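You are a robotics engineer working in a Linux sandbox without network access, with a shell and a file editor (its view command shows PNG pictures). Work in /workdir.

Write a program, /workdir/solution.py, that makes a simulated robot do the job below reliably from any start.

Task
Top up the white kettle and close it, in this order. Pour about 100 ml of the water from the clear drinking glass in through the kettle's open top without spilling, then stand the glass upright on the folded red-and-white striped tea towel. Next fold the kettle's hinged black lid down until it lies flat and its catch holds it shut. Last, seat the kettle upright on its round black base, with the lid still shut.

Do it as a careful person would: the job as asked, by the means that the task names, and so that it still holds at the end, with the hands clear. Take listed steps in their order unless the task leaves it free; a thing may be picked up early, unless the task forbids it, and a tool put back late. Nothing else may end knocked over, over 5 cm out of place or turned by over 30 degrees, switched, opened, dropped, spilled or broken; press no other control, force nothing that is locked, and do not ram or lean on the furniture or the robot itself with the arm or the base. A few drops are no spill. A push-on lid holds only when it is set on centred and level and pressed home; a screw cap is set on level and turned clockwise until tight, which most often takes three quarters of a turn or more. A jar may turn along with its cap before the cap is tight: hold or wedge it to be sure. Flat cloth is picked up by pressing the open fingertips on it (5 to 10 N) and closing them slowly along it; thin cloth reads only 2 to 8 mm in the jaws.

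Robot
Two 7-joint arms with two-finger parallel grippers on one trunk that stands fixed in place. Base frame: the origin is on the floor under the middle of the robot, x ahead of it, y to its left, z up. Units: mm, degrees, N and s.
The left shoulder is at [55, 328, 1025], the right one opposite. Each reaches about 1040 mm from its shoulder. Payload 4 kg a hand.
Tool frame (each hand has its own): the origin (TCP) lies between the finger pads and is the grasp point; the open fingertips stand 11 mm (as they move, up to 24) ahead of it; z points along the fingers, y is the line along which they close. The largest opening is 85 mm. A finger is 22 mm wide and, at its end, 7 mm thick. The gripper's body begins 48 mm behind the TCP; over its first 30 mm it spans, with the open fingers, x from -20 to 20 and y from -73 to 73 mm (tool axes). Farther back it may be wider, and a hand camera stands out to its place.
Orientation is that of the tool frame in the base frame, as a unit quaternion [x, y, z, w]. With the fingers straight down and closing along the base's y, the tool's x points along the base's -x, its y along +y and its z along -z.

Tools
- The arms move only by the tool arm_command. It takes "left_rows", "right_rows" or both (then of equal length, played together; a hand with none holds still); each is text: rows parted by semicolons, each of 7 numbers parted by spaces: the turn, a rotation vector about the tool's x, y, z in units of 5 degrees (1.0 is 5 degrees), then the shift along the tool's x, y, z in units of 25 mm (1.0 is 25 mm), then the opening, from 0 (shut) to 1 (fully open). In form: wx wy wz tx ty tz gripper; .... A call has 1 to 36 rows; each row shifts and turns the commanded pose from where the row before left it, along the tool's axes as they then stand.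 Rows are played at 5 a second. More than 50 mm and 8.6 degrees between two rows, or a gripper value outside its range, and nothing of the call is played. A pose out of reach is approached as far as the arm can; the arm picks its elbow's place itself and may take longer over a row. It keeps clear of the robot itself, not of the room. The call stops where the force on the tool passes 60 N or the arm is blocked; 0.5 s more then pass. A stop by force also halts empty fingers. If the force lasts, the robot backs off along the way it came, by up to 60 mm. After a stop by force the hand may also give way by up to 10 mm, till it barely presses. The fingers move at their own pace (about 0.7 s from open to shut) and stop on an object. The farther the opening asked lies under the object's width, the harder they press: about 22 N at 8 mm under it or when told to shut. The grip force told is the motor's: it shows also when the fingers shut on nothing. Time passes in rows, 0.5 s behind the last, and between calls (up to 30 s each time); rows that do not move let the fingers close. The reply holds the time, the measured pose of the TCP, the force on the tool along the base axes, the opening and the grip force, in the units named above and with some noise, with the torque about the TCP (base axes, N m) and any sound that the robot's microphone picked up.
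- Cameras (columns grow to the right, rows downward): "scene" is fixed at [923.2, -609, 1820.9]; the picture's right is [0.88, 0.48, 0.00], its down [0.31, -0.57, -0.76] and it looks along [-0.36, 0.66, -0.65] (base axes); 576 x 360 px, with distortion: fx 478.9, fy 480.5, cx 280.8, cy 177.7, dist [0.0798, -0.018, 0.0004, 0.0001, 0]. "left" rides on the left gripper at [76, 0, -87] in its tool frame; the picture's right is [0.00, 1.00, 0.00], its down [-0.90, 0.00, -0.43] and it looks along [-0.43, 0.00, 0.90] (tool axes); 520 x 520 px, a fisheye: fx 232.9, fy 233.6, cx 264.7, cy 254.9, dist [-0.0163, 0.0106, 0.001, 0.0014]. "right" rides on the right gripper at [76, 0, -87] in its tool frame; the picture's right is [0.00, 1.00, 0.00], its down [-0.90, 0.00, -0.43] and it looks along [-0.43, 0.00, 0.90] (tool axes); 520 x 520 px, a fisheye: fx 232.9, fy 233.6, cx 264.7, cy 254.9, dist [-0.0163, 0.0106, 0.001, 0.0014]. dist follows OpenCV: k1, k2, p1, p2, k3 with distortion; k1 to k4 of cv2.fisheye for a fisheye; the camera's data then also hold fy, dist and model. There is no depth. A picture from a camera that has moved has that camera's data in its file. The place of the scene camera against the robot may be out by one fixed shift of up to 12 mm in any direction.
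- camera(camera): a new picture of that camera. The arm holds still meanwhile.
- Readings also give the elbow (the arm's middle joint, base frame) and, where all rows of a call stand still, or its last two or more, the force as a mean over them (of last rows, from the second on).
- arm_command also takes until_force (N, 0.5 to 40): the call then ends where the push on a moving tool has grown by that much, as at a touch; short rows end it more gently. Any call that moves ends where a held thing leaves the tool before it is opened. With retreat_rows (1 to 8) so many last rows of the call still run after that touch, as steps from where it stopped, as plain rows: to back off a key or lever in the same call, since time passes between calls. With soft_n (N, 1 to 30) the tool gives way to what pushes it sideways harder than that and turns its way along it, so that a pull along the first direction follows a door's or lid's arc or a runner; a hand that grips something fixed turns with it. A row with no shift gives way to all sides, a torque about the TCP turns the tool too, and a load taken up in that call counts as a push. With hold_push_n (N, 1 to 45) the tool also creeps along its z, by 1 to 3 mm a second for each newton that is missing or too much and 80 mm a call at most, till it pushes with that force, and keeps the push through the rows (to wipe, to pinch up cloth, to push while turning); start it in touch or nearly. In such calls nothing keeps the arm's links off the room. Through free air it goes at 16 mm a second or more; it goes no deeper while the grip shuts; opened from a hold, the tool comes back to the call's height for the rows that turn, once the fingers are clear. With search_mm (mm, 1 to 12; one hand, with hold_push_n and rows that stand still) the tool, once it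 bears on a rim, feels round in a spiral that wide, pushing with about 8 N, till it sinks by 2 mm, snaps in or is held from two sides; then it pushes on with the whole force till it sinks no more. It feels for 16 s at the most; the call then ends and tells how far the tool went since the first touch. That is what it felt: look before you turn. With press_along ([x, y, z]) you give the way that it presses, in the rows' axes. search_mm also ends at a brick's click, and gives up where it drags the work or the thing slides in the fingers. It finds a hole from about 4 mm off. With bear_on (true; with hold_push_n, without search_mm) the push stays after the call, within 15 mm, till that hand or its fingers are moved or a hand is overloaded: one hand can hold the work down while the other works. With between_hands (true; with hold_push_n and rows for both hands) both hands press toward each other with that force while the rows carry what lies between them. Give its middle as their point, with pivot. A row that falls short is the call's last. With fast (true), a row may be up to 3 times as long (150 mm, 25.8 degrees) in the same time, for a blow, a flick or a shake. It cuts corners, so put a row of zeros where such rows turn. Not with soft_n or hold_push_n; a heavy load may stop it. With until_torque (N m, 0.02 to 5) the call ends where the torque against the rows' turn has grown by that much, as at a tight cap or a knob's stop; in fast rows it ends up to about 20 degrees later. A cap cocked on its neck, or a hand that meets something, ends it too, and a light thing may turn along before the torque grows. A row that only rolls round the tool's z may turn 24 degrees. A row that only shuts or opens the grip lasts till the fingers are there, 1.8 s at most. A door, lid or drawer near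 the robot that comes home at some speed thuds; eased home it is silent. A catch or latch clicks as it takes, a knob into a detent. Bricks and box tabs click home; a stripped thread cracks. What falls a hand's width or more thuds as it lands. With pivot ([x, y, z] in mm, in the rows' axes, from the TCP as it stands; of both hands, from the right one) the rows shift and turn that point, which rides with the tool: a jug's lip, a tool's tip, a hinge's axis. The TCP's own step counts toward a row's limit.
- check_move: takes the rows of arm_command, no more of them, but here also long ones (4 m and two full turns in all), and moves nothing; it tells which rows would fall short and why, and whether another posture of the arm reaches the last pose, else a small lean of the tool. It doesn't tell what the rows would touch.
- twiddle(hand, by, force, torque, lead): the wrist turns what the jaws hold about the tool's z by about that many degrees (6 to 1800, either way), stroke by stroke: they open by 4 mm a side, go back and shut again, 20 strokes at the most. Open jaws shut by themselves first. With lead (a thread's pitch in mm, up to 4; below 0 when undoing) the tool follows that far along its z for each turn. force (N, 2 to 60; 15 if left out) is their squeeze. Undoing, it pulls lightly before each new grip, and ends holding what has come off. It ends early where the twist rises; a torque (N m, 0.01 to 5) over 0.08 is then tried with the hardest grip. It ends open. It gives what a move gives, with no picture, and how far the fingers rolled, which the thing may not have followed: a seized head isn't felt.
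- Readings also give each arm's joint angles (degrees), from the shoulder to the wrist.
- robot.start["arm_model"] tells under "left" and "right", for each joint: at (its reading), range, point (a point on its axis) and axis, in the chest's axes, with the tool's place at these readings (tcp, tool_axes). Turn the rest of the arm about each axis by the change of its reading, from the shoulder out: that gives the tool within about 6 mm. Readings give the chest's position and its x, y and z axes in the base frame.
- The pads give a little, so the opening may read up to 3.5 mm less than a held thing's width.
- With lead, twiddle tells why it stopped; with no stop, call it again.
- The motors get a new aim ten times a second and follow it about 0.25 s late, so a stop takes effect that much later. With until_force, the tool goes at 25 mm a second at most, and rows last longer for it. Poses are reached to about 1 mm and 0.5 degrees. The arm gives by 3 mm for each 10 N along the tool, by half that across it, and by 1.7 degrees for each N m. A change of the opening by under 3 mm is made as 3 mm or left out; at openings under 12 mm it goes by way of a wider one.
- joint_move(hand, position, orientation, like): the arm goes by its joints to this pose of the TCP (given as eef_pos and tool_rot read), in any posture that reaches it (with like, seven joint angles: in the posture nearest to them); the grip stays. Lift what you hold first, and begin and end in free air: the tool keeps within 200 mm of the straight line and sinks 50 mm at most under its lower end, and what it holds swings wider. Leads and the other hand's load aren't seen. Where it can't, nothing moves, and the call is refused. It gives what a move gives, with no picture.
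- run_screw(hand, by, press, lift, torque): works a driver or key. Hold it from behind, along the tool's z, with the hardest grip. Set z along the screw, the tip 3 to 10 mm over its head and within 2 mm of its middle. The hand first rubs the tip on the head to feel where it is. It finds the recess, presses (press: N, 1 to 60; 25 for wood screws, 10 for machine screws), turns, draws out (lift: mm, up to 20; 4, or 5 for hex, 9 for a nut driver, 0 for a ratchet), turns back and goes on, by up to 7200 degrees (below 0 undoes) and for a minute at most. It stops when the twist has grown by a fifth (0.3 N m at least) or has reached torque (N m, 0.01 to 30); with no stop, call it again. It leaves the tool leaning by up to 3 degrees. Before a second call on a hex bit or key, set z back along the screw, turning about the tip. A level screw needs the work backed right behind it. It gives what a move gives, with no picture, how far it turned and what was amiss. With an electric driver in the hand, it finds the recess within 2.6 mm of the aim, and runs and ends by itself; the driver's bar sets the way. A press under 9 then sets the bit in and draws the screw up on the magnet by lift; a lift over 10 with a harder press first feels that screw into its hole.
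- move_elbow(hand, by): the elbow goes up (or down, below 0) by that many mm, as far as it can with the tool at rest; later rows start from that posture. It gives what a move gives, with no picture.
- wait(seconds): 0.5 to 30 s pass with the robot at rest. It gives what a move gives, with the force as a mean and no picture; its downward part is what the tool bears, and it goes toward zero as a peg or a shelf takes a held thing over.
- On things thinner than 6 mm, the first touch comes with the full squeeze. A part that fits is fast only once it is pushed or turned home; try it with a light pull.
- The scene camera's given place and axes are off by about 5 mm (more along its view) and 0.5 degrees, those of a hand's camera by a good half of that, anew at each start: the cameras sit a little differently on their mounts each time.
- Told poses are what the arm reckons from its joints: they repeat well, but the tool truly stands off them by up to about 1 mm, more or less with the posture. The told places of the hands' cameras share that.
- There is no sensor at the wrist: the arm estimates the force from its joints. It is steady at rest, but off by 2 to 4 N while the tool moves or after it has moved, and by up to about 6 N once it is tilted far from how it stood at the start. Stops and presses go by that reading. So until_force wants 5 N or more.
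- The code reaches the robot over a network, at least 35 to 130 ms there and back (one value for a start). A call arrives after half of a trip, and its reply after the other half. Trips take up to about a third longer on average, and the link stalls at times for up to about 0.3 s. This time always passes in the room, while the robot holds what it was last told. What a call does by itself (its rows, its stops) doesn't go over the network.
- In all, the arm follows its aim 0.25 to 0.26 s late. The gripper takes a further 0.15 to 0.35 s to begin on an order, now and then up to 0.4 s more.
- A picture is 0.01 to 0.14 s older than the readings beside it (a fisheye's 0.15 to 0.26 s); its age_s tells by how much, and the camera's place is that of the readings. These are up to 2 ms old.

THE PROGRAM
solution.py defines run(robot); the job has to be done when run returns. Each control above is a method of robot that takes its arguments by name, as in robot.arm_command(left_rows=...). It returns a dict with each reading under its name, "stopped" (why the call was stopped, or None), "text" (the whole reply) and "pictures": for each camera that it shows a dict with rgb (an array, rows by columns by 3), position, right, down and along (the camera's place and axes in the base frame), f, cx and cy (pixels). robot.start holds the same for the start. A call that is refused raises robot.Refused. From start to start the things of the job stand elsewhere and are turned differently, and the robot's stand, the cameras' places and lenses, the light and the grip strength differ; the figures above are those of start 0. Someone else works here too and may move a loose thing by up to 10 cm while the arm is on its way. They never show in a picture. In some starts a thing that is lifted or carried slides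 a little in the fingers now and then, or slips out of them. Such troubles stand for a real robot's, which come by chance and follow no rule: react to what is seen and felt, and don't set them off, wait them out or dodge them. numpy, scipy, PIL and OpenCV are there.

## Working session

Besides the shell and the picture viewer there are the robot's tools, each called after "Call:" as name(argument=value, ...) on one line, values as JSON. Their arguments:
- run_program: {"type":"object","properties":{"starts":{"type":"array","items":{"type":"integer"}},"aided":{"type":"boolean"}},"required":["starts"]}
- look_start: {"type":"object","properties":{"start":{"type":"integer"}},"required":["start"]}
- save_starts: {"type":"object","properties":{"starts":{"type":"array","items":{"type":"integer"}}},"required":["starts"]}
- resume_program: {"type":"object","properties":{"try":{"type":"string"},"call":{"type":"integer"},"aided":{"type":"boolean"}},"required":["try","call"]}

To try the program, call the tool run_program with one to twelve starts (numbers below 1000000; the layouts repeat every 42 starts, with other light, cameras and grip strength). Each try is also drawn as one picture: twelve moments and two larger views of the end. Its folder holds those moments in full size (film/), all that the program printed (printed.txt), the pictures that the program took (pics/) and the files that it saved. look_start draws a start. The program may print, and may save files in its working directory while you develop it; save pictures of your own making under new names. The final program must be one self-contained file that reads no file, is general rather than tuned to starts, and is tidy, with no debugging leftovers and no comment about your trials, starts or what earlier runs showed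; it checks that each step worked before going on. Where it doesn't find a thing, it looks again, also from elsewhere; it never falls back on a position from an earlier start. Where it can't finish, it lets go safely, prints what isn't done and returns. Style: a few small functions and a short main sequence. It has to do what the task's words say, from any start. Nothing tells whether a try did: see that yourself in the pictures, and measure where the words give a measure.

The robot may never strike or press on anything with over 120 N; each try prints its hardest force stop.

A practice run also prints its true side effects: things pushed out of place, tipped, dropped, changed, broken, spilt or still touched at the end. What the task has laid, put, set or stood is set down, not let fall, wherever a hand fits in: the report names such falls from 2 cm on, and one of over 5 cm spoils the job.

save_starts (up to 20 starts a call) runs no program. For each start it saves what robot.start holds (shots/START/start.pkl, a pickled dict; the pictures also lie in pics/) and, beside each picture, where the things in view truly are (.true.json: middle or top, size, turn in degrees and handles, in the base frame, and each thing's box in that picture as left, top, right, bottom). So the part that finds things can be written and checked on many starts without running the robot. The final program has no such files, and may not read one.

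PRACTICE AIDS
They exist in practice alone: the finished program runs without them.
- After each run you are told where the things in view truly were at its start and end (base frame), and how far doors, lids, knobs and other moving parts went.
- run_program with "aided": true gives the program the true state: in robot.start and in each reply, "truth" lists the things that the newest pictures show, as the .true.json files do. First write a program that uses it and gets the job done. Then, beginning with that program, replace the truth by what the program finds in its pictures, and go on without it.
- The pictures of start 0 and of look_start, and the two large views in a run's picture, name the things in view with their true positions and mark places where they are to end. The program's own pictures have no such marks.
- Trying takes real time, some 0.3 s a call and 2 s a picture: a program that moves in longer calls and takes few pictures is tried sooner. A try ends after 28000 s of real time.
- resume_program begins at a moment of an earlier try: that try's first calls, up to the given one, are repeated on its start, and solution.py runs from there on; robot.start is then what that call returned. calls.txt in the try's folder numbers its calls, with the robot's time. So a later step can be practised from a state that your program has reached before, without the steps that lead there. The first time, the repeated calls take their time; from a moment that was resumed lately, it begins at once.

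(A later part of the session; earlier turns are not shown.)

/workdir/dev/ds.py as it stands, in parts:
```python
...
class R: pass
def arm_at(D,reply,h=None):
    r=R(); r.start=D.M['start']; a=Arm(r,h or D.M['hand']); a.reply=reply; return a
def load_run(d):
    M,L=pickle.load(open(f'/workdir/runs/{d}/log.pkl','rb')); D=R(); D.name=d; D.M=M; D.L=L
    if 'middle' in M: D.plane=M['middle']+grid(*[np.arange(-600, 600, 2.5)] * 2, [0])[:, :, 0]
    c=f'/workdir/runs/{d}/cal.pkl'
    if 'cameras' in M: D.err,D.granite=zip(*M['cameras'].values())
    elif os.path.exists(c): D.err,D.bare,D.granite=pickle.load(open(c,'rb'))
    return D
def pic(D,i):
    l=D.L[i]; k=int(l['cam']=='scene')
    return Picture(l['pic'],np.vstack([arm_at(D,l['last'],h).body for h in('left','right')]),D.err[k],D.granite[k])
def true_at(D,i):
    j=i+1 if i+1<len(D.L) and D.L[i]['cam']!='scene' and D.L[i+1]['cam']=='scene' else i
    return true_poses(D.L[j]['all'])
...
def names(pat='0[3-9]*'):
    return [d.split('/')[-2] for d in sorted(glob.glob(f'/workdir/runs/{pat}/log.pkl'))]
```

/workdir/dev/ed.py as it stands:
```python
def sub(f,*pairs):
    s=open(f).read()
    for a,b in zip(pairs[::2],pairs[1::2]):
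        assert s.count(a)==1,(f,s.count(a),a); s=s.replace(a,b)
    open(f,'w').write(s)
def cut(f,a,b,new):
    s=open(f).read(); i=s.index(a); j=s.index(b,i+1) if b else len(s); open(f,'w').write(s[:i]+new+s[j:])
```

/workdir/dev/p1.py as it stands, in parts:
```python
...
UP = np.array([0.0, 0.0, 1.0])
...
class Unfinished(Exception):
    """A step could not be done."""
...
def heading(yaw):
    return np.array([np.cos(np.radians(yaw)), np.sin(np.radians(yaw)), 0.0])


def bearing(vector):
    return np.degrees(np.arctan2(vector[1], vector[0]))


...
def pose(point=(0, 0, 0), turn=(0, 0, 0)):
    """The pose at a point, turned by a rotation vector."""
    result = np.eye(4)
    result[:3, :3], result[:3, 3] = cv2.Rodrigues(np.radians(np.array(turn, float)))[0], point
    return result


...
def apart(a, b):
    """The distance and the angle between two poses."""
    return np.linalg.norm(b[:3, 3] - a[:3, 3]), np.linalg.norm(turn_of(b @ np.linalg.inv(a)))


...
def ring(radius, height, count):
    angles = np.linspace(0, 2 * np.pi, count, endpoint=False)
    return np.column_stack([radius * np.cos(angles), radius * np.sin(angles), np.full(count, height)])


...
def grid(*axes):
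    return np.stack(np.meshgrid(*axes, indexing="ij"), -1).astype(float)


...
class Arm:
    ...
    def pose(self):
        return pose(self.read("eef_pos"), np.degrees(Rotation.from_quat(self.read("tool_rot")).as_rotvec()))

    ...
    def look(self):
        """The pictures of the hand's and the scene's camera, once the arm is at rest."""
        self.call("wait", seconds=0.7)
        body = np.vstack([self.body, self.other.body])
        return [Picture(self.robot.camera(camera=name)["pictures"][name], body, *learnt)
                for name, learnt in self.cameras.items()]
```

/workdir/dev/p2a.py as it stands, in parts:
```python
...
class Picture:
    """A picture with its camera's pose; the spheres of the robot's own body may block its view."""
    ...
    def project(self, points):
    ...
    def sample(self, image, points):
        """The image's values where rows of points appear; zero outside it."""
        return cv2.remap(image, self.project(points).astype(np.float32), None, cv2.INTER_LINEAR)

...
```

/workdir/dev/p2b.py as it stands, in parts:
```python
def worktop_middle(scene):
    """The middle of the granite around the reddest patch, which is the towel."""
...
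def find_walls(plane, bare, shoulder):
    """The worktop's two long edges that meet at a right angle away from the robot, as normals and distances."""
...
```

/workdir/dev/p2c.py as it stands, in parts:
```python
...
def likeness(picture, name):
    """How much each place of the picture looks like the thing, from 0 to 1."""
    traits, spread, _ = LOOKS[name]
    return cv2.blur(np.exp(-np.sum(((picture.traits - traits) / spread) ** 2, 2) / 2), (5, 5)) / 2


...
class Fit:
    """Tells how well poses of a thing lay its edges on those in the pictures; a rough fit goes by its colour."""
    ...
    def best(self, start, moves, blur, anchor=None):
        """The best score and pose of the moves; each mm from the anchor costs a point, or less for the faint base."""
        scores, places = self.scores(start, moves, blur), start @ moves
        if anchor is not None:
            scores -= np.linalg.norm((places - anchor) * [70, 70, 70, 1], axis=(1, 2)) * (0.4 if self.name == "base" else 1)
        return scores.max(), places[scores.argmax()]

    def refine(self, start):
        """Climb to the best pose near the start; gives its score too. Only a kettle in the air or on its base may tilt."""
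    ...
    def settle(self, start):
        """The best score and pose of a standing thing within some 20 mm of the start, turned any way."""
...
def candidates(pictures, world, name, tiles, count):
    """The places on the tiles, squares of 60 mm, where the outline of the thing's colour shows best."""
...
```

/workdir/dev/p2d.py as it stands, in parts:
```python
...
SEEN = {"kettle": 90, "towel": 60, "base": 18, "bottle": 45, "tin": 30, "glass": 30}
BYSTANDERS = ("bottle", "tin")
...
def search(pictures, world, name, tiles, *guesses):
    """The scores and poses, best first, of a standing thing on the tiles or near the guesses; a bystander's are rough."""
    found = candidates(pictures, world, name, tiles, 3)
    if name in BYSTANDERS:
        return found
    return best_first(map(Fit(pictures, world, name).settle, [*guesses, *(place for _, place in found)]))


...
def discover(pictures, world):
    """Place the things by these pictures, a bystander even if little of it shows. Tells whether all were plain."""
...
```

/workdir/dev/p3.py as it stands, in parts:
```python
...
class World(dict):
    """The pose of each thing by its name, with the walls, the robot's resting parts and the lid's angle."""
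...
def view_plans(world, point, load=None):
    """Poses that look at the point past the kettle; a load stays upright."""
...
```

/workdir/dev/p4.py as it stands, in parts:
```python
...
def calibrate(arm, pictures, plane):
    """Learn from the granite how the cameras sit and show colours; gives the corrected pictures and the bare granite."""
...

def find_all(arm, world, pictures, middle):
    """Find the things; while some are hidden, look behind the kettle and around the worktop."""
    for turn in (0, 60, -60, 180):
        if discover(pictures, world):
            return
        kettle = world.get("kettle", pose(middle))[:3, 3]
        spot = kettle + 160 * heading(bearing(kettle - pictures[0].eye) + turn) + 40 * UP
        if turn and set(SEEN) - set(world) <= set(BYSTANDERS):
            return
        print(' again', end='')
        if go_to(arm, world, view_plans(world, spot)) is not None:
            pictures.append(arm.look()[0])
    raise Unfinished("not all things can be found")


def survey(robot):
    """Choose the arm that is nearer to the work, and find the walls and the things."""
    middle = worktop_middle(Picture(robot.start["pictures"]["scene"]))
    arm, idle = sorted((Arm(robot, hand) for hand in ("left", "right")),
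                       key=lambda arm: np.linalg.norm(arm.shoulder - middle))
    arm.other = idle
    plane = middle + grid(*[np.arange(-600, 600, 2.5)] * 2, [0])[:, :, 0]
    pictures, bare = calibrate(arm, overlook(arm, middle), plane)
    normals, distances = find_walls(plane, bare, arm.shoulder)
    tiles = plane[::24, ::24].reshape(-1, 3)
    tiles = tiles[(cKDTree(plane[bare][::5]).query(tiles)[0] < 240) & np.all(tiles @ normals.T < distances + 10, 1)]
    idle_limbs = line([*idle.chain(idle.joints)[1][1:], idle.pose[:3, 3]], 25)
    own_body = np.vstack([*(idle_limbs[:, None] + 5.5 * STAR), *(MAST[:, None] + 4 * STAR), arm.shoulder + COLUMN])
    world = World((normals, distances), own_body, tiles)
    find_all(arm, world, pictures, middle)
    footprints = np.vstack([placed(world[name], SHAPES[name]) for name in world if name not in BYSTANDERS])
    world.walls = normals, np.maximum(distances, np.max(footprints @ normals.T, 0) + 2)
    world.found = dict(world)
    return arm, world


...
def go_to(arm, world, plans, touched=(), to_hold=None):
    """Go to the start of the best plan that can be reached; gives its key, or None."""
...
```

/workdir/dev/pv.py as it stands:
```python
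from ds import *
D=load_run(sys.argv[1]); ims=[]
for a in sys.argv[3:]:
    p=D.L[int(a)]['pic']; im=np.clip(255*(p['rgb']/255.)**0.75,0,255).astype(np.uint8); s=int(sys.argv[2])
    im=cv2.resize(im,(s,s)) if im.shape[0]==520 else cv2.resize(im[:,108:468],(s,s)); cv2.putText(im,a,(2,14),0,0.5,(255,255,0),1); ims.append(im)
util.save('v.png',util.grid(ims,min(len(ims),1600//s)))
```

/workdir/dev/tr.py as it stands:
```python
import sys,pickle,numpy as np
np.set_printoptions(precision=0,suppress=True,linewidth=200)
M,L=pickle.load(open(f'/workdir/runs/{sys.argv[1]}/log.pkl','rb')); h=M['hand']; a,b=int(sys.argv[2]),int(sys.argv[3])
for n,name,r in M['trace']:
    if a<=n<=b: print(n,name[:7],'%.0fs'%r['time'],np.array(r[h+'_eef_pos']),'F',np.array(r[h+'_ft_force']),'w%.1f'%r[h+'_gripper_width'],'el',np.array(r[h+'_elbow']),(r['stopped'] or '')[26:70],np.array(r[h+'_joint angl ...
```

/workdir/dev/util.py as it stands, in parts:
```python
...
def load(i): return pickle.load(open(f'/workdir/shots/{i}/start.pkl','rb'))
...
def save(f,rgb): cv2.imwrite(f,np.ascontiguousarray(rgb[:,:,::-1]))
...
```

```bash
cd /workdir/dev; cat > i1.py <<'E'
from ds import *
D=load_run(sys.argv[1]); st=D.M['start']
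r=R(); r.start=st
middle=worktop_middle(Picture(st['pictures']['scene'])); print(middle)
plane=middle+grid(*[np.arange(-600,600,2.5)]*2,[0])[:,:,0]
arm,idle=sorted((Arm(r,h) for h in('left','right')),key=lambda a:np.linalg.norm(a.shoulder-middle)); D.M['hand']=arm.hand
def raw(i):
    l=D.L[i]; return l['pic'],np.vstack([arm_at(D,l['last'],h).body for h in('left','right')])
pictures,bare=calibrate(arm,[Picture(*raw(i)) for i in (0,2,4,5)],plane)
print(arm.cameras)
normals,distances=find_walls(plane,bare,arm.shoulder); print(normals,distances)
tiles = plane[::24, ::24].reshape(-1, 3)
tiles = tiles[(cKDTree(plane[bare][::5]).query(tiles)[0] < 240) & np.all(tiles @ normals.T < distances + 10, 1)]
world=World((normals,distances),None,tiles)
for k in range(0,5):
    if k: pictures.append(Picture(*raw(4+2*k),*arm.cameras[arm.hand]))
    for name,least in SEEN.items():
        f=search(pictures,world,name,tiles); print(k,name,least,[(round(s),p[:2,3].round()) for s,p in f])
        if f[0][0]>(2 if name in BYSTANDERS else least): world[name]=f[0][1]
print({n:p[:2,3] for n,p in true_at(D,5).items()})
E
python i1.py 062_start8414
```

```text
[723.4 251.4 910. ]
{'left': (array([ 2.2,  1.5, -9. , -0. ,  0.1, -0.2]), array([4.8, 4.7, 4.5], dtype=float32)), 'scene': (array([ -8.9,   4.4, -10.3,  -0.1,  -0.1,   0.2]), array([4.9, 4.7, 4.5], dtype=float32))}
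[[0. 1. 0.]
 [1. 0. 0.]] [ 530.9 1107.9]
0 kettle 90 [(561, array([796.,  41.])), (56, array([727.,  22.])), (-34, array([1093.,  102.]))]
0 towel 60 [(537, array([586., 339.])), (215, array([591., 360.])), (142, array([570., 273.]))]
0 base 18 [(263, array([955., 373.])), (1, array([257., 277.])), (-17, array([ 928., -106.]))]
0 bottle 45 [(151, array([1008.,  -24.])), (0, array([1108.,  -94.])), (-2, array([ 238., -204.]))]
0 tin 30 [(74, array([1028.,   76.])), (-2, array([988.,  96.])), (-2, array([ 268., -204.]))]
0 glass 30 [(10, array([541.,  70.])), (-18, array([494., 168.])), (-44, array([1032., -385.]))]
1 kettle 90 [(664, array([795.,  42.])), (22, array([669.,  50.])), (-53, array([1093.,  103.]))]
1 towel 60 [(578, array([586., 339.])), (239, array([591., 360.])), (157, array([570., 273.]))]
1 base 18 [(277, array([955., 374.])), (1, array([257., 277.])), (-6, array([206.,  75.]))]
1 bottle 45 [(211, array([1008.,  -24.])), (-2, array([ 238., -204.])), (-4, array([ 258., -304.]))]
1 tin 30 [(67, array([1028.,   76.])), (-2, array([ 268., -204.])), (-4, array([ 218., -314.]))]
1 glass 30 [(10, array([541.,  70.])), (-18, array([494., 168.])), (-61, array([1016., -385.]))]
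2 kettle 90 [(757, array([795.,  42.])), (-60, array([1094.,  102.])), (-74, array([1107., -249.]))]
2 towel 60 [(578, array([586., 339.])), (239, array([591., 360.])), (157, array([570., 273.]))]
2 base 18 [(295, array([955., 374.])), (1, array([257., 277.])), (-13, array([ 693., -283.]))]
2 bottle 45 [(263, array([1008.,  -24.])), (-2, array([ 238., -204.])), (-4, array([ 258., -304.]))]
2 tin 30 [(103, array([1028.,   76.])), (-2, array([ 268., -204.])), (-4, array([988.,  96.]))]
2 glass 30 [(3, array([541.,  70.])), (-18, array([494., 168.])), (-75, array([1015., -384.]))]
3 kettle 90 [(807, array([795.,  43.])), (749, array([795.,  43.])), (-74, array([1094.,  103.]))]
3 towel 60 [(578, array([586., 339.])), (239, array([591., 360.])), (157, array([570., 273.]))]
3 base 18 [(335, array([955., 374.])), (1, array([257., 277.])), (-32, array([ 693., -283.]))]
3 bottle 45 [(282, array([1008.,  -24.])), (-7, array([ 238., -204.])), (-8, array([868.,  96.]))]
3 tin 30 [(102, array([1028.,   76.])), (-5, array([988.,  96.])), (-6, array([798.,  86.]))]
3 glass 30 [(-6, array([541.,  68.])), (-18, array([494., 168.])), (-71, array([1042., -406.]))]
4 kettle 90 [(949, array([795.,  44.])), (58, array([724.,  25.])), (-76, array([1094.,  102.]))]
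4 towel 60 [(606, array([586., 338.])), (235, array([592., 360.])), (166, array([570., 272.]))]
4 base 18 [(415, array([956., 375.])), (1, array([257., 277.])), (-19, array([938., 428.]))]
4 bottle 45 [(294, array([1008.,  -24.])), (-10, array([ 238., -204.])), (-10, array([228., 416.]))]
4 tin 30 [(146, array([1028.,   76.])), (13, array([1058.,   66.])), (10, array([988.,  96.]))]
4 glass 30 [(109, array([518., 118.])), (-16, array([544.,  68.])), (-133, array([1036., -350.]))]
{}
```

View /workdir/runs/062_start8414/film.png

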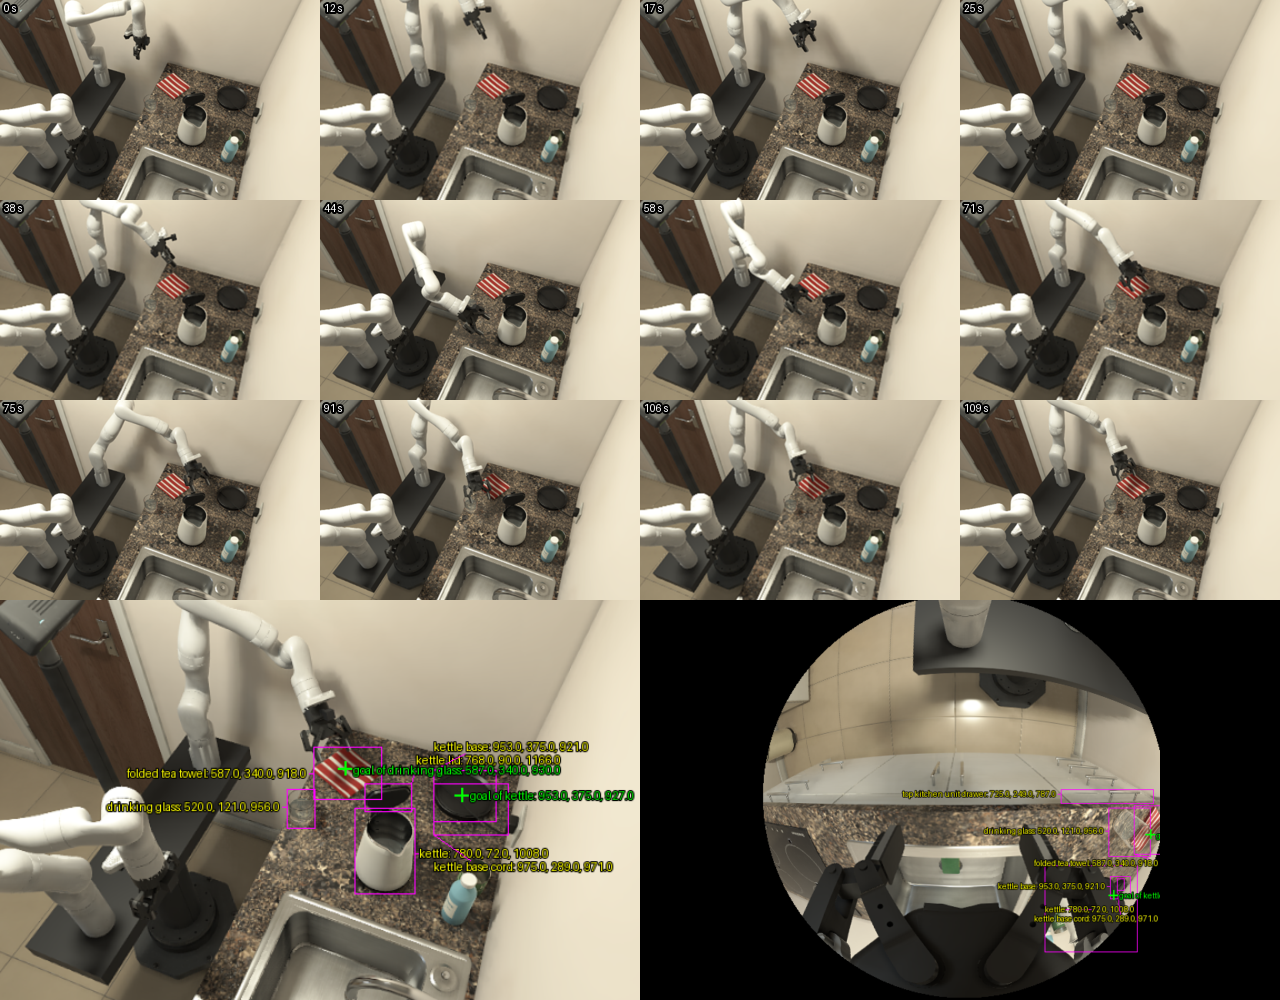

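```bash
cd /workdir/dev; cat >> i1.py <<'E'
ims=[]
G=pose((520,121,910))
for p in pictures[:4]+pictures[-1:]:
    c=p.project(G[None,:3,3]+45*UP)[0]; s=3
    M=np.array([[s,0,150-s*c[0]],[0,s,150-s*c[1]]])
    ims.append(cv2.warpAffine(p.data['rgb'],M,(300,300)))
    print('exact',Fit([p],world,'glass').refine(G)[0],'rough',Fit([p],world,'glass',True).best(G,np.eye(4)[None],9)[0], 'traits',np.round(p.sample(p.traits,G[None,None,:3,3]+30*UP)[0,0]*100))
for p in pictures[:4]+pictures[-1:]:
    c=p.project(G[None,:3,3]+45*UP)[0]; s=3
    M=np.array([[s,0,150-s*c[0]],[0,s,150-s*c[1]]])
    ims.append(cv2.warpAffine(np.dstack([np.clip(likeness(p,'glass')*510,0,255).astype(np.uint8)]*3),M,(300,300)))
util.save('v.png',util.grid(ims,5))
print(Fit(pictures[:4],world,'glass').refine(G)[0])
print([(round(s),p[:2,3]) for s,p in candidates(pictures[:4],world,'glass',tiles,12)])
E
sed -i 's/^for k in range(0,5):/for k in range(0,5):\n    if 0<k<4: pictures.append(Picture(*raw(4+2*k),*arm.cameras[arm.hand])); continue/' i1.py; python i1.py 062_start8414 | tail -8
```

```text
{}
exact 0.0 rough 0.0 traits [27. -7.  2. 83.]
exact 65.27426457557216 rough 28.343938560850972 traits [23. -8.  2. 71.]
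exact 4.690020054903048 rough -2.461128178454772 traits [25. -6.  1. 77.]
exact 12.814325511275342 rough 18.822082697107803 traits [25. -7.  3. 50.]
exact 30.926442618652167 rough 6.211835473318685 traits [-2. -5.  3. 66.]
85.3477642881437
[(42, array([498.4, 156.4])), (40, array([518.4,  76.4])), (35, array([1018.4, -363.6])), (33, array([518.4, 116.4])), (16, array([ 988.4, -333.6])), (14, array([408.4, 426.4])), (10, array([ 598.4, -363.6])), (7, array([ 818.4, -373.6])), (4, array([ 588.4, -203.6])), (2, array([848.4,  26.4])), (2, array([748.4,  76.4])), (1, array([798.4,  -3.6]))]
```

View /workdir/dev/v.png

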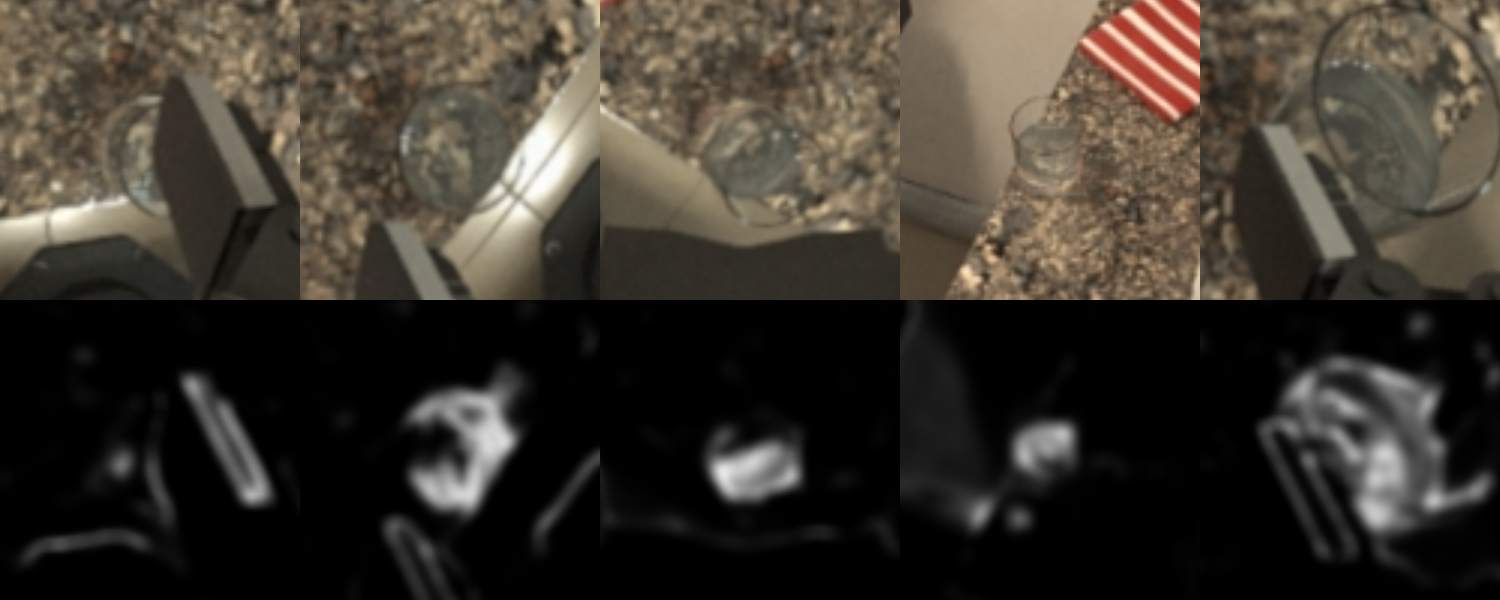

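```bash
cd /workdir/dev; cat h11.py; cat > i2.py <<'E'
from ds import *
part=int(sys.argv[1])
for d in names('0[3-9]*')[part::2]:
    D=load_run(d)
    if 'tiles' not in D.M or not D.L or D.L[0]['where'][-1]!='overlook': continue
    ps=[pic(D,i) for i in(0,2,4,5)]
    w=World(D.M['walls'],D.M['idle'],D.M['tiles']); W=D.M['world']; out=d
    w['kettle']=W['kettle']
    for n in('glass','base','towel'):
        c=candidates(ps,w,n,w.tiles,10); r=[i for i,(s,p) in enumerate(c) if apart(p,W[n])[0]<25]
        out+=' %s %s'%(n[:2],r[:1])
        if n=='glass':
            f=[Fit(ps,w,n).settle(p) for s,p in c]; out+=' true %.0f false %.0f'%(max([s for s,p in f if apart(p,W[n])[0]<8]+[-99]),max([s for s,p in f if apart(p,W[n])[0]>15]+[-99]))
    print(out,flush=True)
E
(timeout 560 python i2.py 0 > o1.txt 2>&1 & timeout 560 python i2.py 1 > o2.txt 2>&1; wait); cat o1.txt o2.txt | sort | awk '{print}' | column -c 200
```

```text
from ds import *
out=[]
for d in [d for d in names('0[345]*') if d[:3] in('038','039','042','043','044','045','053')][int(sys.argv[1])::2]:
    D=load_run(d)
    if 'tiles' not in D.M: continue
    ps=[pic(D,i) for i in(0,2,4,5)]; w=World(D.M['walls'],D.M['idle'],D.M['tiles']); row={}
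    for nm,least in SEEN.items():
        f=search(ps,w,nm,w.tiles); s,p=f[0]; alt=max([q[0] for q in f if apart(q[1],p)[0]>30],default=0)
        if s>(2 if nm in BYSTANDERS else least): w[nm]=p
        e=displacement(nm,p,D.M['world'][nm]) if nm in D.M['world'] else -1
        row[nm]=(s,alt,e)
        if nm not in BYSTANDERS and(e>8 or s<1.5*alt or s<1.3*least): print(d,nm,'%.0f alt %.0f err %.0f'%(s,alt,e))
    out.append(row)
for nm in SEEN: print(nm,np.percentile([r[nm][0] for r in out],[0,10,50]).round(),'alt',np.percentile([r[nm][1] for r in out],[50,90,100]).round())bash: column: command not found
```

```bash
cd /workdir/dev; cat o1.txt o2.txt | sort | sed 's/_start/ /' | paste - - | head -70
```

```text
                                        ~~~~~~~~~~~~~~~^^^^	    if 'tiles' not in D.M or not D.L or D.L[0]['where'][-1]!='overlook': continue
  File "/workdir/dev/i2.py", line 5, in <module>	032 1 gl [0] true 220 false 54 ba [0] to [0]
032 3 gl [0] true 144 false 2 ba [0] to [0]	032 5 gl [0] true 155 false 1 ba [0] to [0]
032 7 gl [0] true 139 false 50 ba [0] to [0]	033 14 gl [0] true 126 false 13 ba [0] to [0]
033 20 gl [0] true 110 false 2 ba [0] to [0]	033 23 gl [0] true 119 false 32 ba [0] to [0]
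033 24 gl [0] true 138 false 20 ba [0] to [0]	033 3 gl [0] true 147 false -1 ba [0] to [0]
033 5 gl [0] true 154 false 2 ba [0] to [0]	034 12 gl [0] true 218 false -13 ba [0] to [0]
035 12 gl [0] true 218 false 29 ba [0] to [0]	036 12 gl [0] true 214 false 31 ba [0] to []
037 12 gl [0] true 222 false 15 ba [0] to [0]	038 14 gl [0] true 124 false 17 ba [0] to [0]
038 20 gl [0] true 109 false 46 ba [0] to [0]	038 25 gl [0] true 150 false 5 ba [0] to [0]
038 26 gl [0] true 227 false 37 ba [0] to [0]	038 27 gl [0] true 63 false 26 ba [0] to [0]
038 5 gl [0] true 159 false 39 ba [0] to [0]	039 4200 gl [0] true 114 false 60 ba [0] to [0]
039 4202 gl [0] true 120 false 76 ba [0] to [0]	039 4204 gl [0] true 108 false 33 ba [0] to [0]
039 4206 gl [0] true 84 false 24 ba [0] to [0]	039 4208 gl [0] true 200 false 36 ba [0] to [0]
039 4209 gl [0] true 86 false 12 ba [0] to [0]	039 4210 gl [0] true 217 false 35 ba [0] to [0]
039 4211 gl [0] true 94 false 4 ba [0] to [0]	039 4212 gl [0] true 150 false 37 ba [0] to [0]
039 4213 gl [0] true 130 false 28 ba [0] to [0]	039 4215 gl [0] true 283 false 60 ba [0] to [0]
039 4216 gl [0] true 196 false 17 ba [0] to [0]	042 4200 gl [0] true 115 false 23 ba [0] to [0]
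042 4209 gl [0] true 86 false 22 ba [0] to [0]	042 4213 gl [0] true 131 false 27 ba [0] to [0]
042 4217 gl [0] true 249 false 20 ba [0] to [0]	042 4219 gl [0] true 109 false 18 ba [0] to [0]
043 4211 gl [0] true 97 false 4 ba [0] to [0]	043 4225 gl [0] true 116 false 1 ba [0] to [0]
043 4227 gl [0] true 76 false -32 ba [0] to [0]	043 4229 gl [0] true 97 false 13 ba [0] to [0]
043 4231 gl [0] true 134 false -1 ba [0] to [0]	044 4233 gl [0] true 140 false 24 ba [0] to [0]
044 4235 gl [0] true 103 false 11 ba [0] to [0]	044 4237 gl [0] true 107 false 6 ba [0] to [0]
044 4239 gl [0] true 130 false 57 ba [0] to [0]	044 4241 gl [0] true 147 false 12 ba [0] to [0]
045 5089 gl [0] true 183 false 17 ba [0] to [0]	045 5182 gl [0] true 198 false 50 ba [0] to [0]
045 5269 gl [0] true 99 false 22 ba [0] to [0]	045 5355 gl [0] true 96 false -11 ba [0] to [0]
045 5419 gl [0] true 166 false 9 ba [0] to [0]	045 5507 gl [0] true 151 false 23 ba [0] to [0]
053 6300 gl [0] true 94 false 3 ba [0] to [0]	053 6306 gl [0] true 113 false 7 ba [0] to [0]
053 6310 gl [0] true 345 false 17 ba [0] to [0]	053 6317 gl [0] true 272 false 3 ba [0] to [0]
053 6326 gl [0] true 262 false 46 ba [0] to [0]	053 6338 gl [0] true 43 false 2 ba [0] to [0]
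054 6302 gl [0] true 86 false 8 ba [0] to [0]	054 6322 gl [0] true 90 false 2 ba [0] to [0]
054 8403 gl [0] true 78 false -15 ba [0] to [0]	054 8405 gl [0] true 183 false 18 ba [0] to [0]
054 8415 gl [0] true 327 false 7 ba [0] to [0]	054 8426 gl [0] true 390 false 9 ba [0] to [0]
062 8406 gl [0] true 92 false 48 ba [0] to [0]	062 8409 gl [0] true 77 false 20 ba [0] to [0]
062 8412 gl [0] true 206 false -7 ba [0] to [0]	062 8418 gl [0] true 93 false 31 ba [0] to [0]
062 8420 gl [0] true 133 false 16 ba [0] to [0]	IndexError: list index out of range
Traceback (most recent call last):	
```

```bash
cd /workdir/dev; for f in p1 p2c p2d p3 p4; do cp $f.py ${f}_c12.py; done
python - <<'E'
from ed import *
sub('p2d.py','found = candidates(pictures, world, name, tiles, 3)','found = candidates(pictures, world, name, tiles, 8 if name == "glass" else 3)')
cut('p4.py','def find_all','def survey','''def find_all(arm, world, pictures, middle):
    """Find the things; while some are hidden, look behind the kettle and then around the worktop."""
    if discover(pictures, world):
        return
    kettle = world.get("kettle", pose(middle))[:3, 3]
    for spot in [kettle + 160 * heading(bearing(kettle - pictures[0].eye)) + 40 * UP, *(middle + ring(200, 40, 5))]:
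        print(' again', end='')
        if go_to(arm, world, view_plans(world, spot)) is not None:
            pictures += arm.look()
        if discover(pictures, world) or set(SEEN) - set(world) <= set(BYSTANDERS):
            return
    raise Unfinished("not all things can be found")


''')
E
cat ../runs/062_start8409/printed.txt; echo; cat ../runs/062_start8412/printed.txt; python - <<'E'
from ds import *
for d in('062_start8409','062_start8412'):
    D=load_run(d)
    print(d,[(i,l['n'],l['where'][-3:-1] if len(l['where'])>2 else l['where']) for i,l in enumerate(D.L) if l['cam']!='scene' and 'seat_kettle' in l['where']])
E
```

```text
l w2 arrange [  0. -38.] arrange [  0. -45.] unwindAbout 100 ml were poured.
 seats [20. 20.] [196 click] seats [20. 20.] lift 13 short 0Trouble: the kettle has slipped from the hand.
 MOVED60 ke 123 seats [20. 20.] arrange [60. -0.] arrange [60.  0.] MOVED70 ke 16 arrange [ 0. 30.] arrange [ 0. 30.] lift 15 short 0 off [-4.9  0.4 22.1] [-0.6 -0.3] F0 final [-5.7 -6.1] seats [12. 20.] lift 13 off [ 0.5  2.7 20.1] [0.8 1.4] F2 final [ 0.4 -0.7]All done.
 cpu87

l w2 unwindAbout 100 ml were poured.
 seats [20. 20.] [122 click] seats [20. 20.] lift 14 short 0 off [-0.6  4.1 21. ] [-3.2 -1.5] F2 off [-8.5 29.  17. ] [ 0.6 -2. ] F-6 off [-3.3 15.3 20.2] [-1.8 -3.7] F-8 off [-0.9 18.2 20.4] [-1.7 -4.2] F-8 final [-3. 19.] seats [-2. 12.] lift 17 off [ 4.6  1.6 22.7] [-2.2 -0.2] F4 off [ 4.   3.1 21.1] [-2.8 -0.9] F-1 off [ 2.6 -5.4 24. ] [-3.8  1.3] F10 off [ 6.7  6.  20.3] [-3.  -1.6] F-2 final [5.5 8.9] seats [-2. 12.] lift 13 off [ 5.3  1.5 25.4] [-1.7 -0.3] F16 off [ 0.7  1.  24. ] [-1.1  0.1] F9 final [0.2 5. ]All done.
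 cpu96
062_start8409 [(52, 209, ['approach', 'observe']), (54, 221, ['approach', 'observe']), (56, 232, ['approach', 'observe']), (58, 241, ['hook_kettle', 'observe']), (62, 259, ['approach', 'observe']), (64, 266, ['approach', 'observe']), (66, 275, ['arrange_kettle', 'observe']), (68, 280, ['approach', 'observe']), (70, 289, ['arrange_kettle', 'observe']), (72, 295, ['approach', 'observe']), (74, 311, ['arrange_kettle', 'observe']), (76, 319, ['approach', 'observe']), (78, 335, ['arrange_kettle', 'observe']), (80, 341, ['approach', 'observe']), (82, 352, ['approach', 'observe']), (84, 361, ['hook_kettle', 'observe']), (86, 370, ['approach', 'observe']), (88, 376, ['lower_kettle', 'observe']), (90, 380, ['lower_kettle', 'observe']), (92, 384, ['unhook', 'observe']), (94, 390, ['unhook', 'observe']), (96, 403, ['approach', 'observe']), (98, 406, ['seat_kettle', 'observe']), (100, 411, ['approach', 'observe']), (102, 422, ['approach', 'observe']), (104, 430, ['hook_kettle', 'observe']), (106, 433, ['lower_kettle', 'observe']), (108, 437, ['lower_kettle', 'observe']), (110, 441, ['lower_kettle', 'observe']), (112, 445, ['unhook', 'observe']), (114, 451, ['unhook', 'observe']), (116, 463, ['approach', 'observe']), (118, 466, ['seat_kettle', 'observe'])]
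062_start8412 [(40, 132, ['approach', 'observe']), (42, 138, ['approach', 'observe']), (44, 152, ['approach', 'observe']), (46, 161, ['hook_kettle', 'observe']), (48, 170, ['approach', 'observe']), (50, 175, ['lower_kettle', 'observe']), (52, 179, ['lower_kettle', 'observe']), (54, 183, ['lower_kettle', 'observe']), (56, 187, ['lower_kettle', 'observe']), (58, 191, ['lower_kettle', 'observe']), (60, 195, ['lower_kettle', 'observe']), (62, 199, ['lower_kettle', 'observe']), (64, 203, ['lower_kettle', 'observe']), (66, 207, ['lower_kettle', 'observe']), (68, 211, ['lower_kettle', 'observe']), (70, 215, ['unhook', 'observe']), (72, 221, ['unhook', 'observe']), (74, 231, ['approach', 'observe']), (76, 234, ['seat_kettle', 'observe']), (78, 239, ['approach', 'observe']), (80, 252, ['approach', 'observe']), (82, 260, ['hook_kettle', 'observe']), (84, 263, ['lower_kettle', 'observe']), (86, 267, ['lower_kettle', 'observe']), (88, 271, ['lower_kettle', 'observe']), (90, 275, ['lower_kettle', 'observe']), (92, 279, ['lower_kettle', 'observe']), (94, 283, ['lower_kettle', 'observe']), (96, 287, ['lower_kettle', 'observe']), (98, 291, ['lower_kettle', 'observe']), (100, 295, ['unhook', 'observe']), (102, 301, ['unhook', 'observe']), (104, 313, ['approach', 'observe']), (106, 316, ['seat_kettle', 'observe']), (108, 321, ['approach', 'observe']), (110, 335, ['approach', 'observe']), (112, 343, ['hook_kettle', 'observe']), (114, 346, ['lower_kettle', 'observe']), (116, 350, ['lower_kettle', 'observe']), (118, 354, ['lower_kettle', 'observe']), (120, 358, ['lower_kettle', 'observe']), (122, 362, ['unhook', 'observe']), (124, 368, ['unhook', 'observe']), (126, 383, ['approach', 'observe']), (128, 386, ['seat_kettle', 'observe'])]
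```

```bash
cd /workdir/dev; python tr.py 062_start8409 232 258; python pv.py 062_start8409 400 56 57 58 59 60 61 62 63; sed -n 243,252p ../runs/062_start8409/calls.txt | cut -c1-250
```

```text
234 arm_com 313s [ 617.  204. 1029.] F [ 0. -3. -2.] w85.1 el [ 240.  186. 1377.]  
235 arm_com 315s [ 683.  226. 1017.] F [ 1. -2. -2.] w85.1 el [ 278.  191. 1357.]  
236 arm_com 316s [ 683.  224. 1028.] F [  2.  -4. -11.] w84.0 el [ 270.  196. 1364.]  
237 arm_com 318s [ 683.  226. 1032.] F [-1.  1. -1.] w63.1 el [ 268.  195. 1365.]  
238 arm_com 321s [ 683.  224. 1053.] F [  1.  -3. -15.] w61.9 el [ 252.  211. 1380.]  
239 arm_com 324s [ 682.  225. 1125.] F [  1.  -3. -17.] w61.9 el [ 205.  237. 1409.]  
240 wait 325s [ 682.  225. 1125.] F [  2.  -3. -17.] w61.9 el [ 205.  237. 1409.]  
243 joint_m 329s [ 726.  285. 1128.] F [  1.  -1. -16.] w56.2 el [ 220.  214. 1396.]  
244 joint_m 332s [ 784.  365. 1130.] F [  0.  -2. -17.] w62.3 el [ 261.  175. 1360.]  
245 joint_m 334s [ 812.  406. 1129.] F [  0.  -1. -18.] w63.8 el [ 293.  162. 1332.]  
246 joint_m 335s [ 818.  414. 1124.] F [ -2.  -4. -12.] w60.4 el [ 303.  162. 1325.] eld thing left the tool; the commanded pose  
247 joint_m 336s [ 841.  444. 1138.] F [ 1. -1.  1.] w60.0 el [ 326.  160. 1303.]  
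248 arm_com 338s [ 842.  444. 1133.] F [ 1. -2. -1.] w84.7 el [ 328.  155. 1298.]  
249 arm_com 341s [ 788.  400. 1177.] F [ 1. -1. -2.] w84.7 el [ 265.  148. 1344.]  
250 wait 342s [ 788.  400. 1177.] F [ 1. -1. -2.] w84.7 el [ 265.  147. 1344.]  
253 arm_com 351s [ 788.  400. 1177.] F [ 1. -1. -2.] w84.7 el [ 265.  147. 1344.]  
254 joint_m 353s [ 792.  357. 1146.] F [ 1. -1. -2.] w84.7 el [ 270.  188. 1361.]  
255 joint_m 355s [ 794.  315. 1113.] F [ 1. -1. -3.] w84.7 el [ 284.  200. 1357.]  
256 joint_m 356s [ 797.  273. 1081.] F [ 0. -2. -2.] w84.7 el [ 311.  216. 1343.]  
257 joint_m 358s [ 799.  244. 1059.] F [ 0. -2. -3.] w84.7 el [ 334.  213. 1322.]  
258 wait 359s [ 798.  244. 1060.] F [ 0. -2. -2.] w84.7 el [ 333.  213. 1323.]  
243 329.4 s joint_move
244 331.5 s joint_move
245 333.7 s joint_move
246 334.9 s joint_move
247 336.4 s joint_move
248 338.4 s arm_command
249 341.2 s arm_command
250 342.5 s wait
251 342.6 s camera
252 342.7 s camera
```

View /workdir/dev/v.png

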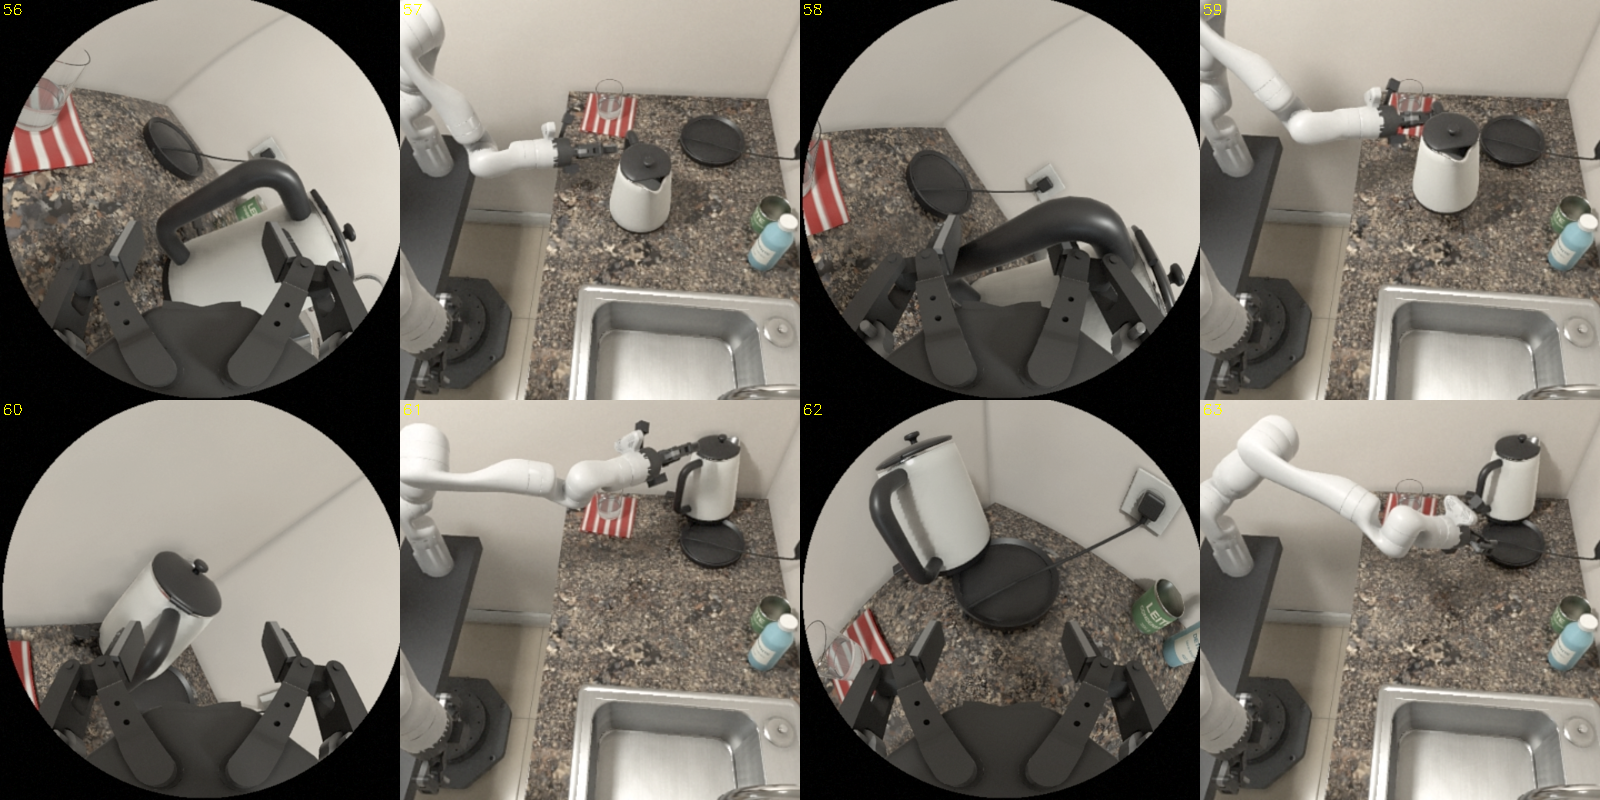

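```bash
cd /workdir/dev; cat > i3.py <<'E'
from ds import *
out=[]
for d in names('0[3-9]*'):
    try: M,L=pickle.load(open(f'/workdir/runs/{d}/log.pkl','rb'))
    except Exception: continue
    if 'hand' not in M or 'trace' not in M: continue
    h=M['hand']; seg=[]
    for n,name,r in M['trace']+[(0,'',None)]:
        ok=r is not None and h+'_ft_force' in r and 50<r[h+'_gripper_width']<70 and r[h+'_ft_force'][2]<-9 and r[h+'_eef_pos'][2]>1045
        if ok:
            Rm=Rotation.from_quat(r[h+'_tool_rot']).as_matrix(); y=bearing(Rm[:,2]); m=np.array(r[h+'_moment']); f=np.array(r[h+'_ft_force'])
            seg.append((n,name[0],r[h+'_gripper_width'],m@heading(y),m@heading(y+90),f[2],r[h+'_grasp_force'],r[h+'_eef_pos'][2],r['time'],bool(r['stopped'])))
        elif seg:
            if len(seg)>3: out.append((d,seg))
            seg=[]
pickle.dump(out,open('carry.pkl','wb'))
E
python i3.py; cat > i4.py <<'E'
import pickle,numpy as np
np.set_printoptions(precision=1,suppress=True,linewidth=250)
out=pickle.load(open('carry.pkl','rb')); print(len(out))
rows=[]
for d,seg in out:
    a=np.array([s[2:] for s in seg],float); a=a[a[:,5]>1075]
    if len(a)<3: continue
    rows.append((np.ptp(a[:,0]),d,a,seg))
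rows.sort(key=lambda r:-r[0])
print(len(rows),np.round([r[0] for r in rows],1))
for p,d,a,seg in rows[:14]: print(d,seg[0][0],'w',a[:,0],'\n    Mx',a[:,1],'\n    My',a[:,2], 'stops',int(a[:,7].sum()))
E
python i4.py
```

```text
127
103 [14.6  8.8  8.   7.9  7.6  7.2  6.5  6.   5.9  5.3  4.8  4.4  4.4  4.   3.8  3.8  3.8  3.5  3.5  3.3  2.4  2.1  2.1  2.1  2.1  2.1  2.   2.   2.   1.9  1.9  1.9  1.8  1.8  1.7  1.7  1.6  1.6  1.5  1.4  1.4  1.4  1.3  1.2  1.2  1.2  1.1  1.1  1.1
  1.1  1.1  1.1  1.1  1.   1.   1.   1.   0.9  0.9  0.9  0.8  0.8  0.8  0.8  0.7  0.7  0.7  0.7  0.6  0.6  0.6  0.5  0.5  0.4  0.4  0.4  0.4  0.4  0.4  0.4  0.4  0.4  0.4  0.3  0.3  0.3  0.3  0.2  0.2  0.   0.   0.   0.   0.   0.   0.   0.   0.
  0.   0.   0.   0.   0. ]
045_start5269 227 w [61.6 61.6 69.7 62.9 61.6 55.1 62.4 61.6 61.6 61.6] 
    Mx [-1.7 -1.7 -1.6 -1.7 -1.8 -1.7 -1.6 -1.7 -1.7 -1.7] 
    My [-0.2 -0.1  0.1 -0.3  0.1  0.3  0.3  0.2  0.2  0.1] stops 0
044_start4239 195 w [62.  62.  62.  61.6 61.2 61.2 62.  61.6 61.6 61.2 60.7 69.5 60.7 62.  61.6] 
    Mx [1.8 1.8 1.8 1.8 1.7 1.8 1.8 1.7 1.7 1.7 1.7 0.6 1.5 1.6 1.3] 
    My [ 0.1  0.1  0.2  0.   0.  -0.  -0.3 -0.2 -0.2 -0.1 -0.4 -0.2 -0.1 -0.2 -0.1] stops 0
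062_start8406 259 w [64.  64.  62.  62.  62.  62.  61.6 61.6 61.2 69.2 64.4] 
    Mx [-2.  -1.8 -1.8 -2.  -1.8 -1.9 -2.  -2.  -2.  -1.6 -1.9] 
    My [-0.2  0.1 -0.3 -0.1 -0.1  0.   0.1 -0.  -0.1 -0.1 -0.3] stops 0
033_start5 284 w [63.2 63.2 62.5 61.2 61.6 69.1] 
    Mx [1.5 1.5 1.4 1.3 1.6 1.3] 
    My [-0.3 -0.4 -0.2 -0.4 -0.3 -0.5] stops 0
062_start8409 238 w [61.9 61.9 56.2 62.3 63.8 60.4] 
    Mx [1.7 1.7 0.9 1.8 1.7 0.2] 
    My [-0.2 -0.2 -0.5 -0.   0.  -0.4] stops 1
053_start6311 173 w [61.6 61.6 64.  68.8 63.6 62.8] 
    Mx [1.6 1.7 1.9 1.6 1.6 1.5] 
    My [-0.3 -0.2 -0.2  0.2  0.2 -0. ] stops 0
039_start4212 149 w [62.9 62.9 61.9 61.7 61.7 62.9 61.9 61.7 56.4] 
    Mx [1.7 1.6 1.7 1.7 1.7 1.6 1.5 1.6 1.6] 
    My [ 0.3  0.3  0.1  0.  -0.1 -0.3 -0.3 -0.  -0.2] stops 0
054_start8401 261 w [64.  64.  64.  61.2 61.2 61.2 61.2 61.2 61.2 58.  60.8 61.2 60.3 63.1] 
    Mx [1.9 1.8 1.8 1.8 1.6 1.8 1.9 1.8 1.9 2.5 1.9 1.8 2.  1.8] 
    My [-0.2 -0.2 -0.4 -0.3 -0.1 -0.2 -0.4 -0.3 -0.3 -0.1 -0.1 -0.1 -0.5 -0.4] stops 1
042_start4200 268 w [61.2 61.2 61.2 61.2 61.2 55.3 60.4 60.4 60.4 60.4 60.8 60.8 60.8 61.2 61.2] 
    Mx [1.7 1.7 1.5 1.6 1.7 1.5 1.4 1.5 1.5 1.5 1.4 1.4 1.4 1.4 1.5] 
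    My [-0.3 -0.2 -0.2 -0.5 -0.4 -0.3 -0.5 -0.3 -0.3 -0.3 -0.1 -0.5 -0.2 -0.3 -0.5] stops 0
053_start6308 306 w [61.7 61.7 61.7 61.7 61.7 56.4 56.4 56.4 56.4 61.2 60.5 60.5 61.7 60.5] 
    Mx [1.9 2.  1.9 2.  2.1 2.  1.9 1.8 2.1 2.1 2.  2.  2.1 1.9] 
    My [ 0.   0.   0.1  0.2  0.1  0.1  0.1  0.1  0.2  0.1  0.   0.1 -0.   0.1] stops 1
053_start6317 196 w [61.6 61.6 61.2 61.2 61.2 61.2 61.2 61.2 61.2 61.2 66.  64.  63.6 62.7 62.7 62.7 62.5] 
    Mx [1.8 1.8 1.8 1.6 1.6 1.7 1.6 1.6 1.5 1.4 0.2 1.4 1.5 1.5 1.4 1.4 1.4] 
    My [ 0.   0.  -0.3 -0.1 -0.3 -0.2 -0.3 -0.2 -0.2 -0.2 -0.2  0.2 -0.1  0.1  0.3  0.2  0. ] stops 0
033_start23 196 w [65.3 65.3 65.3 64.8 61.5 61.2 61.2 61.2 61.2 61.2 60.9] 
    Mx [-1.5 -1.6 -1.5 -1.6 -1.6 -1.7 -1.4 -1.5 -1.6 -1.5 -1.4] 
    My [0.1 0.2 0.1 0.1 0.3 0.1 0.7 0.5 0.5 0.5 0.4] stops 0
039_start4216 174 w [64.1 64.1 63.5 63.5 63.5 63.5 63.5 62.3 62.3 62.3 62.1 62.1 62.1 62.1 62.1 61.5 61.5 61.5 59.7] 
    Mx [-1.5 -1.5 -1.2 -1.1 -1.1 -1.2 -1.2 -1.4 -1.4 -1.4 -1.6 -1.4 -1.3 -1.5 -1.3 -1.2 -1.3 -1.2 -0.4] 
    My [-0.5 -0.5 -0.2  0.  -0.2 -0.1 -0.1  0.1  0.1  0.1 -0.2  0.1  0.2  0.1  0.1 -0.4 -0.1 -0.1  0.2] stops 0
043_start4230 202 w [62.4 62.4 62.4 66.4 63.6 63.6 63.6 63.6] 
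    Mx [-1.6 -1.6 -1.6 -1.6 -1.6 -1.6 -1.6 -1.6] 
    My [-0.1 -0.  -0.1  0.2  0.2  0.3  0.3  0.2] stops 0
```

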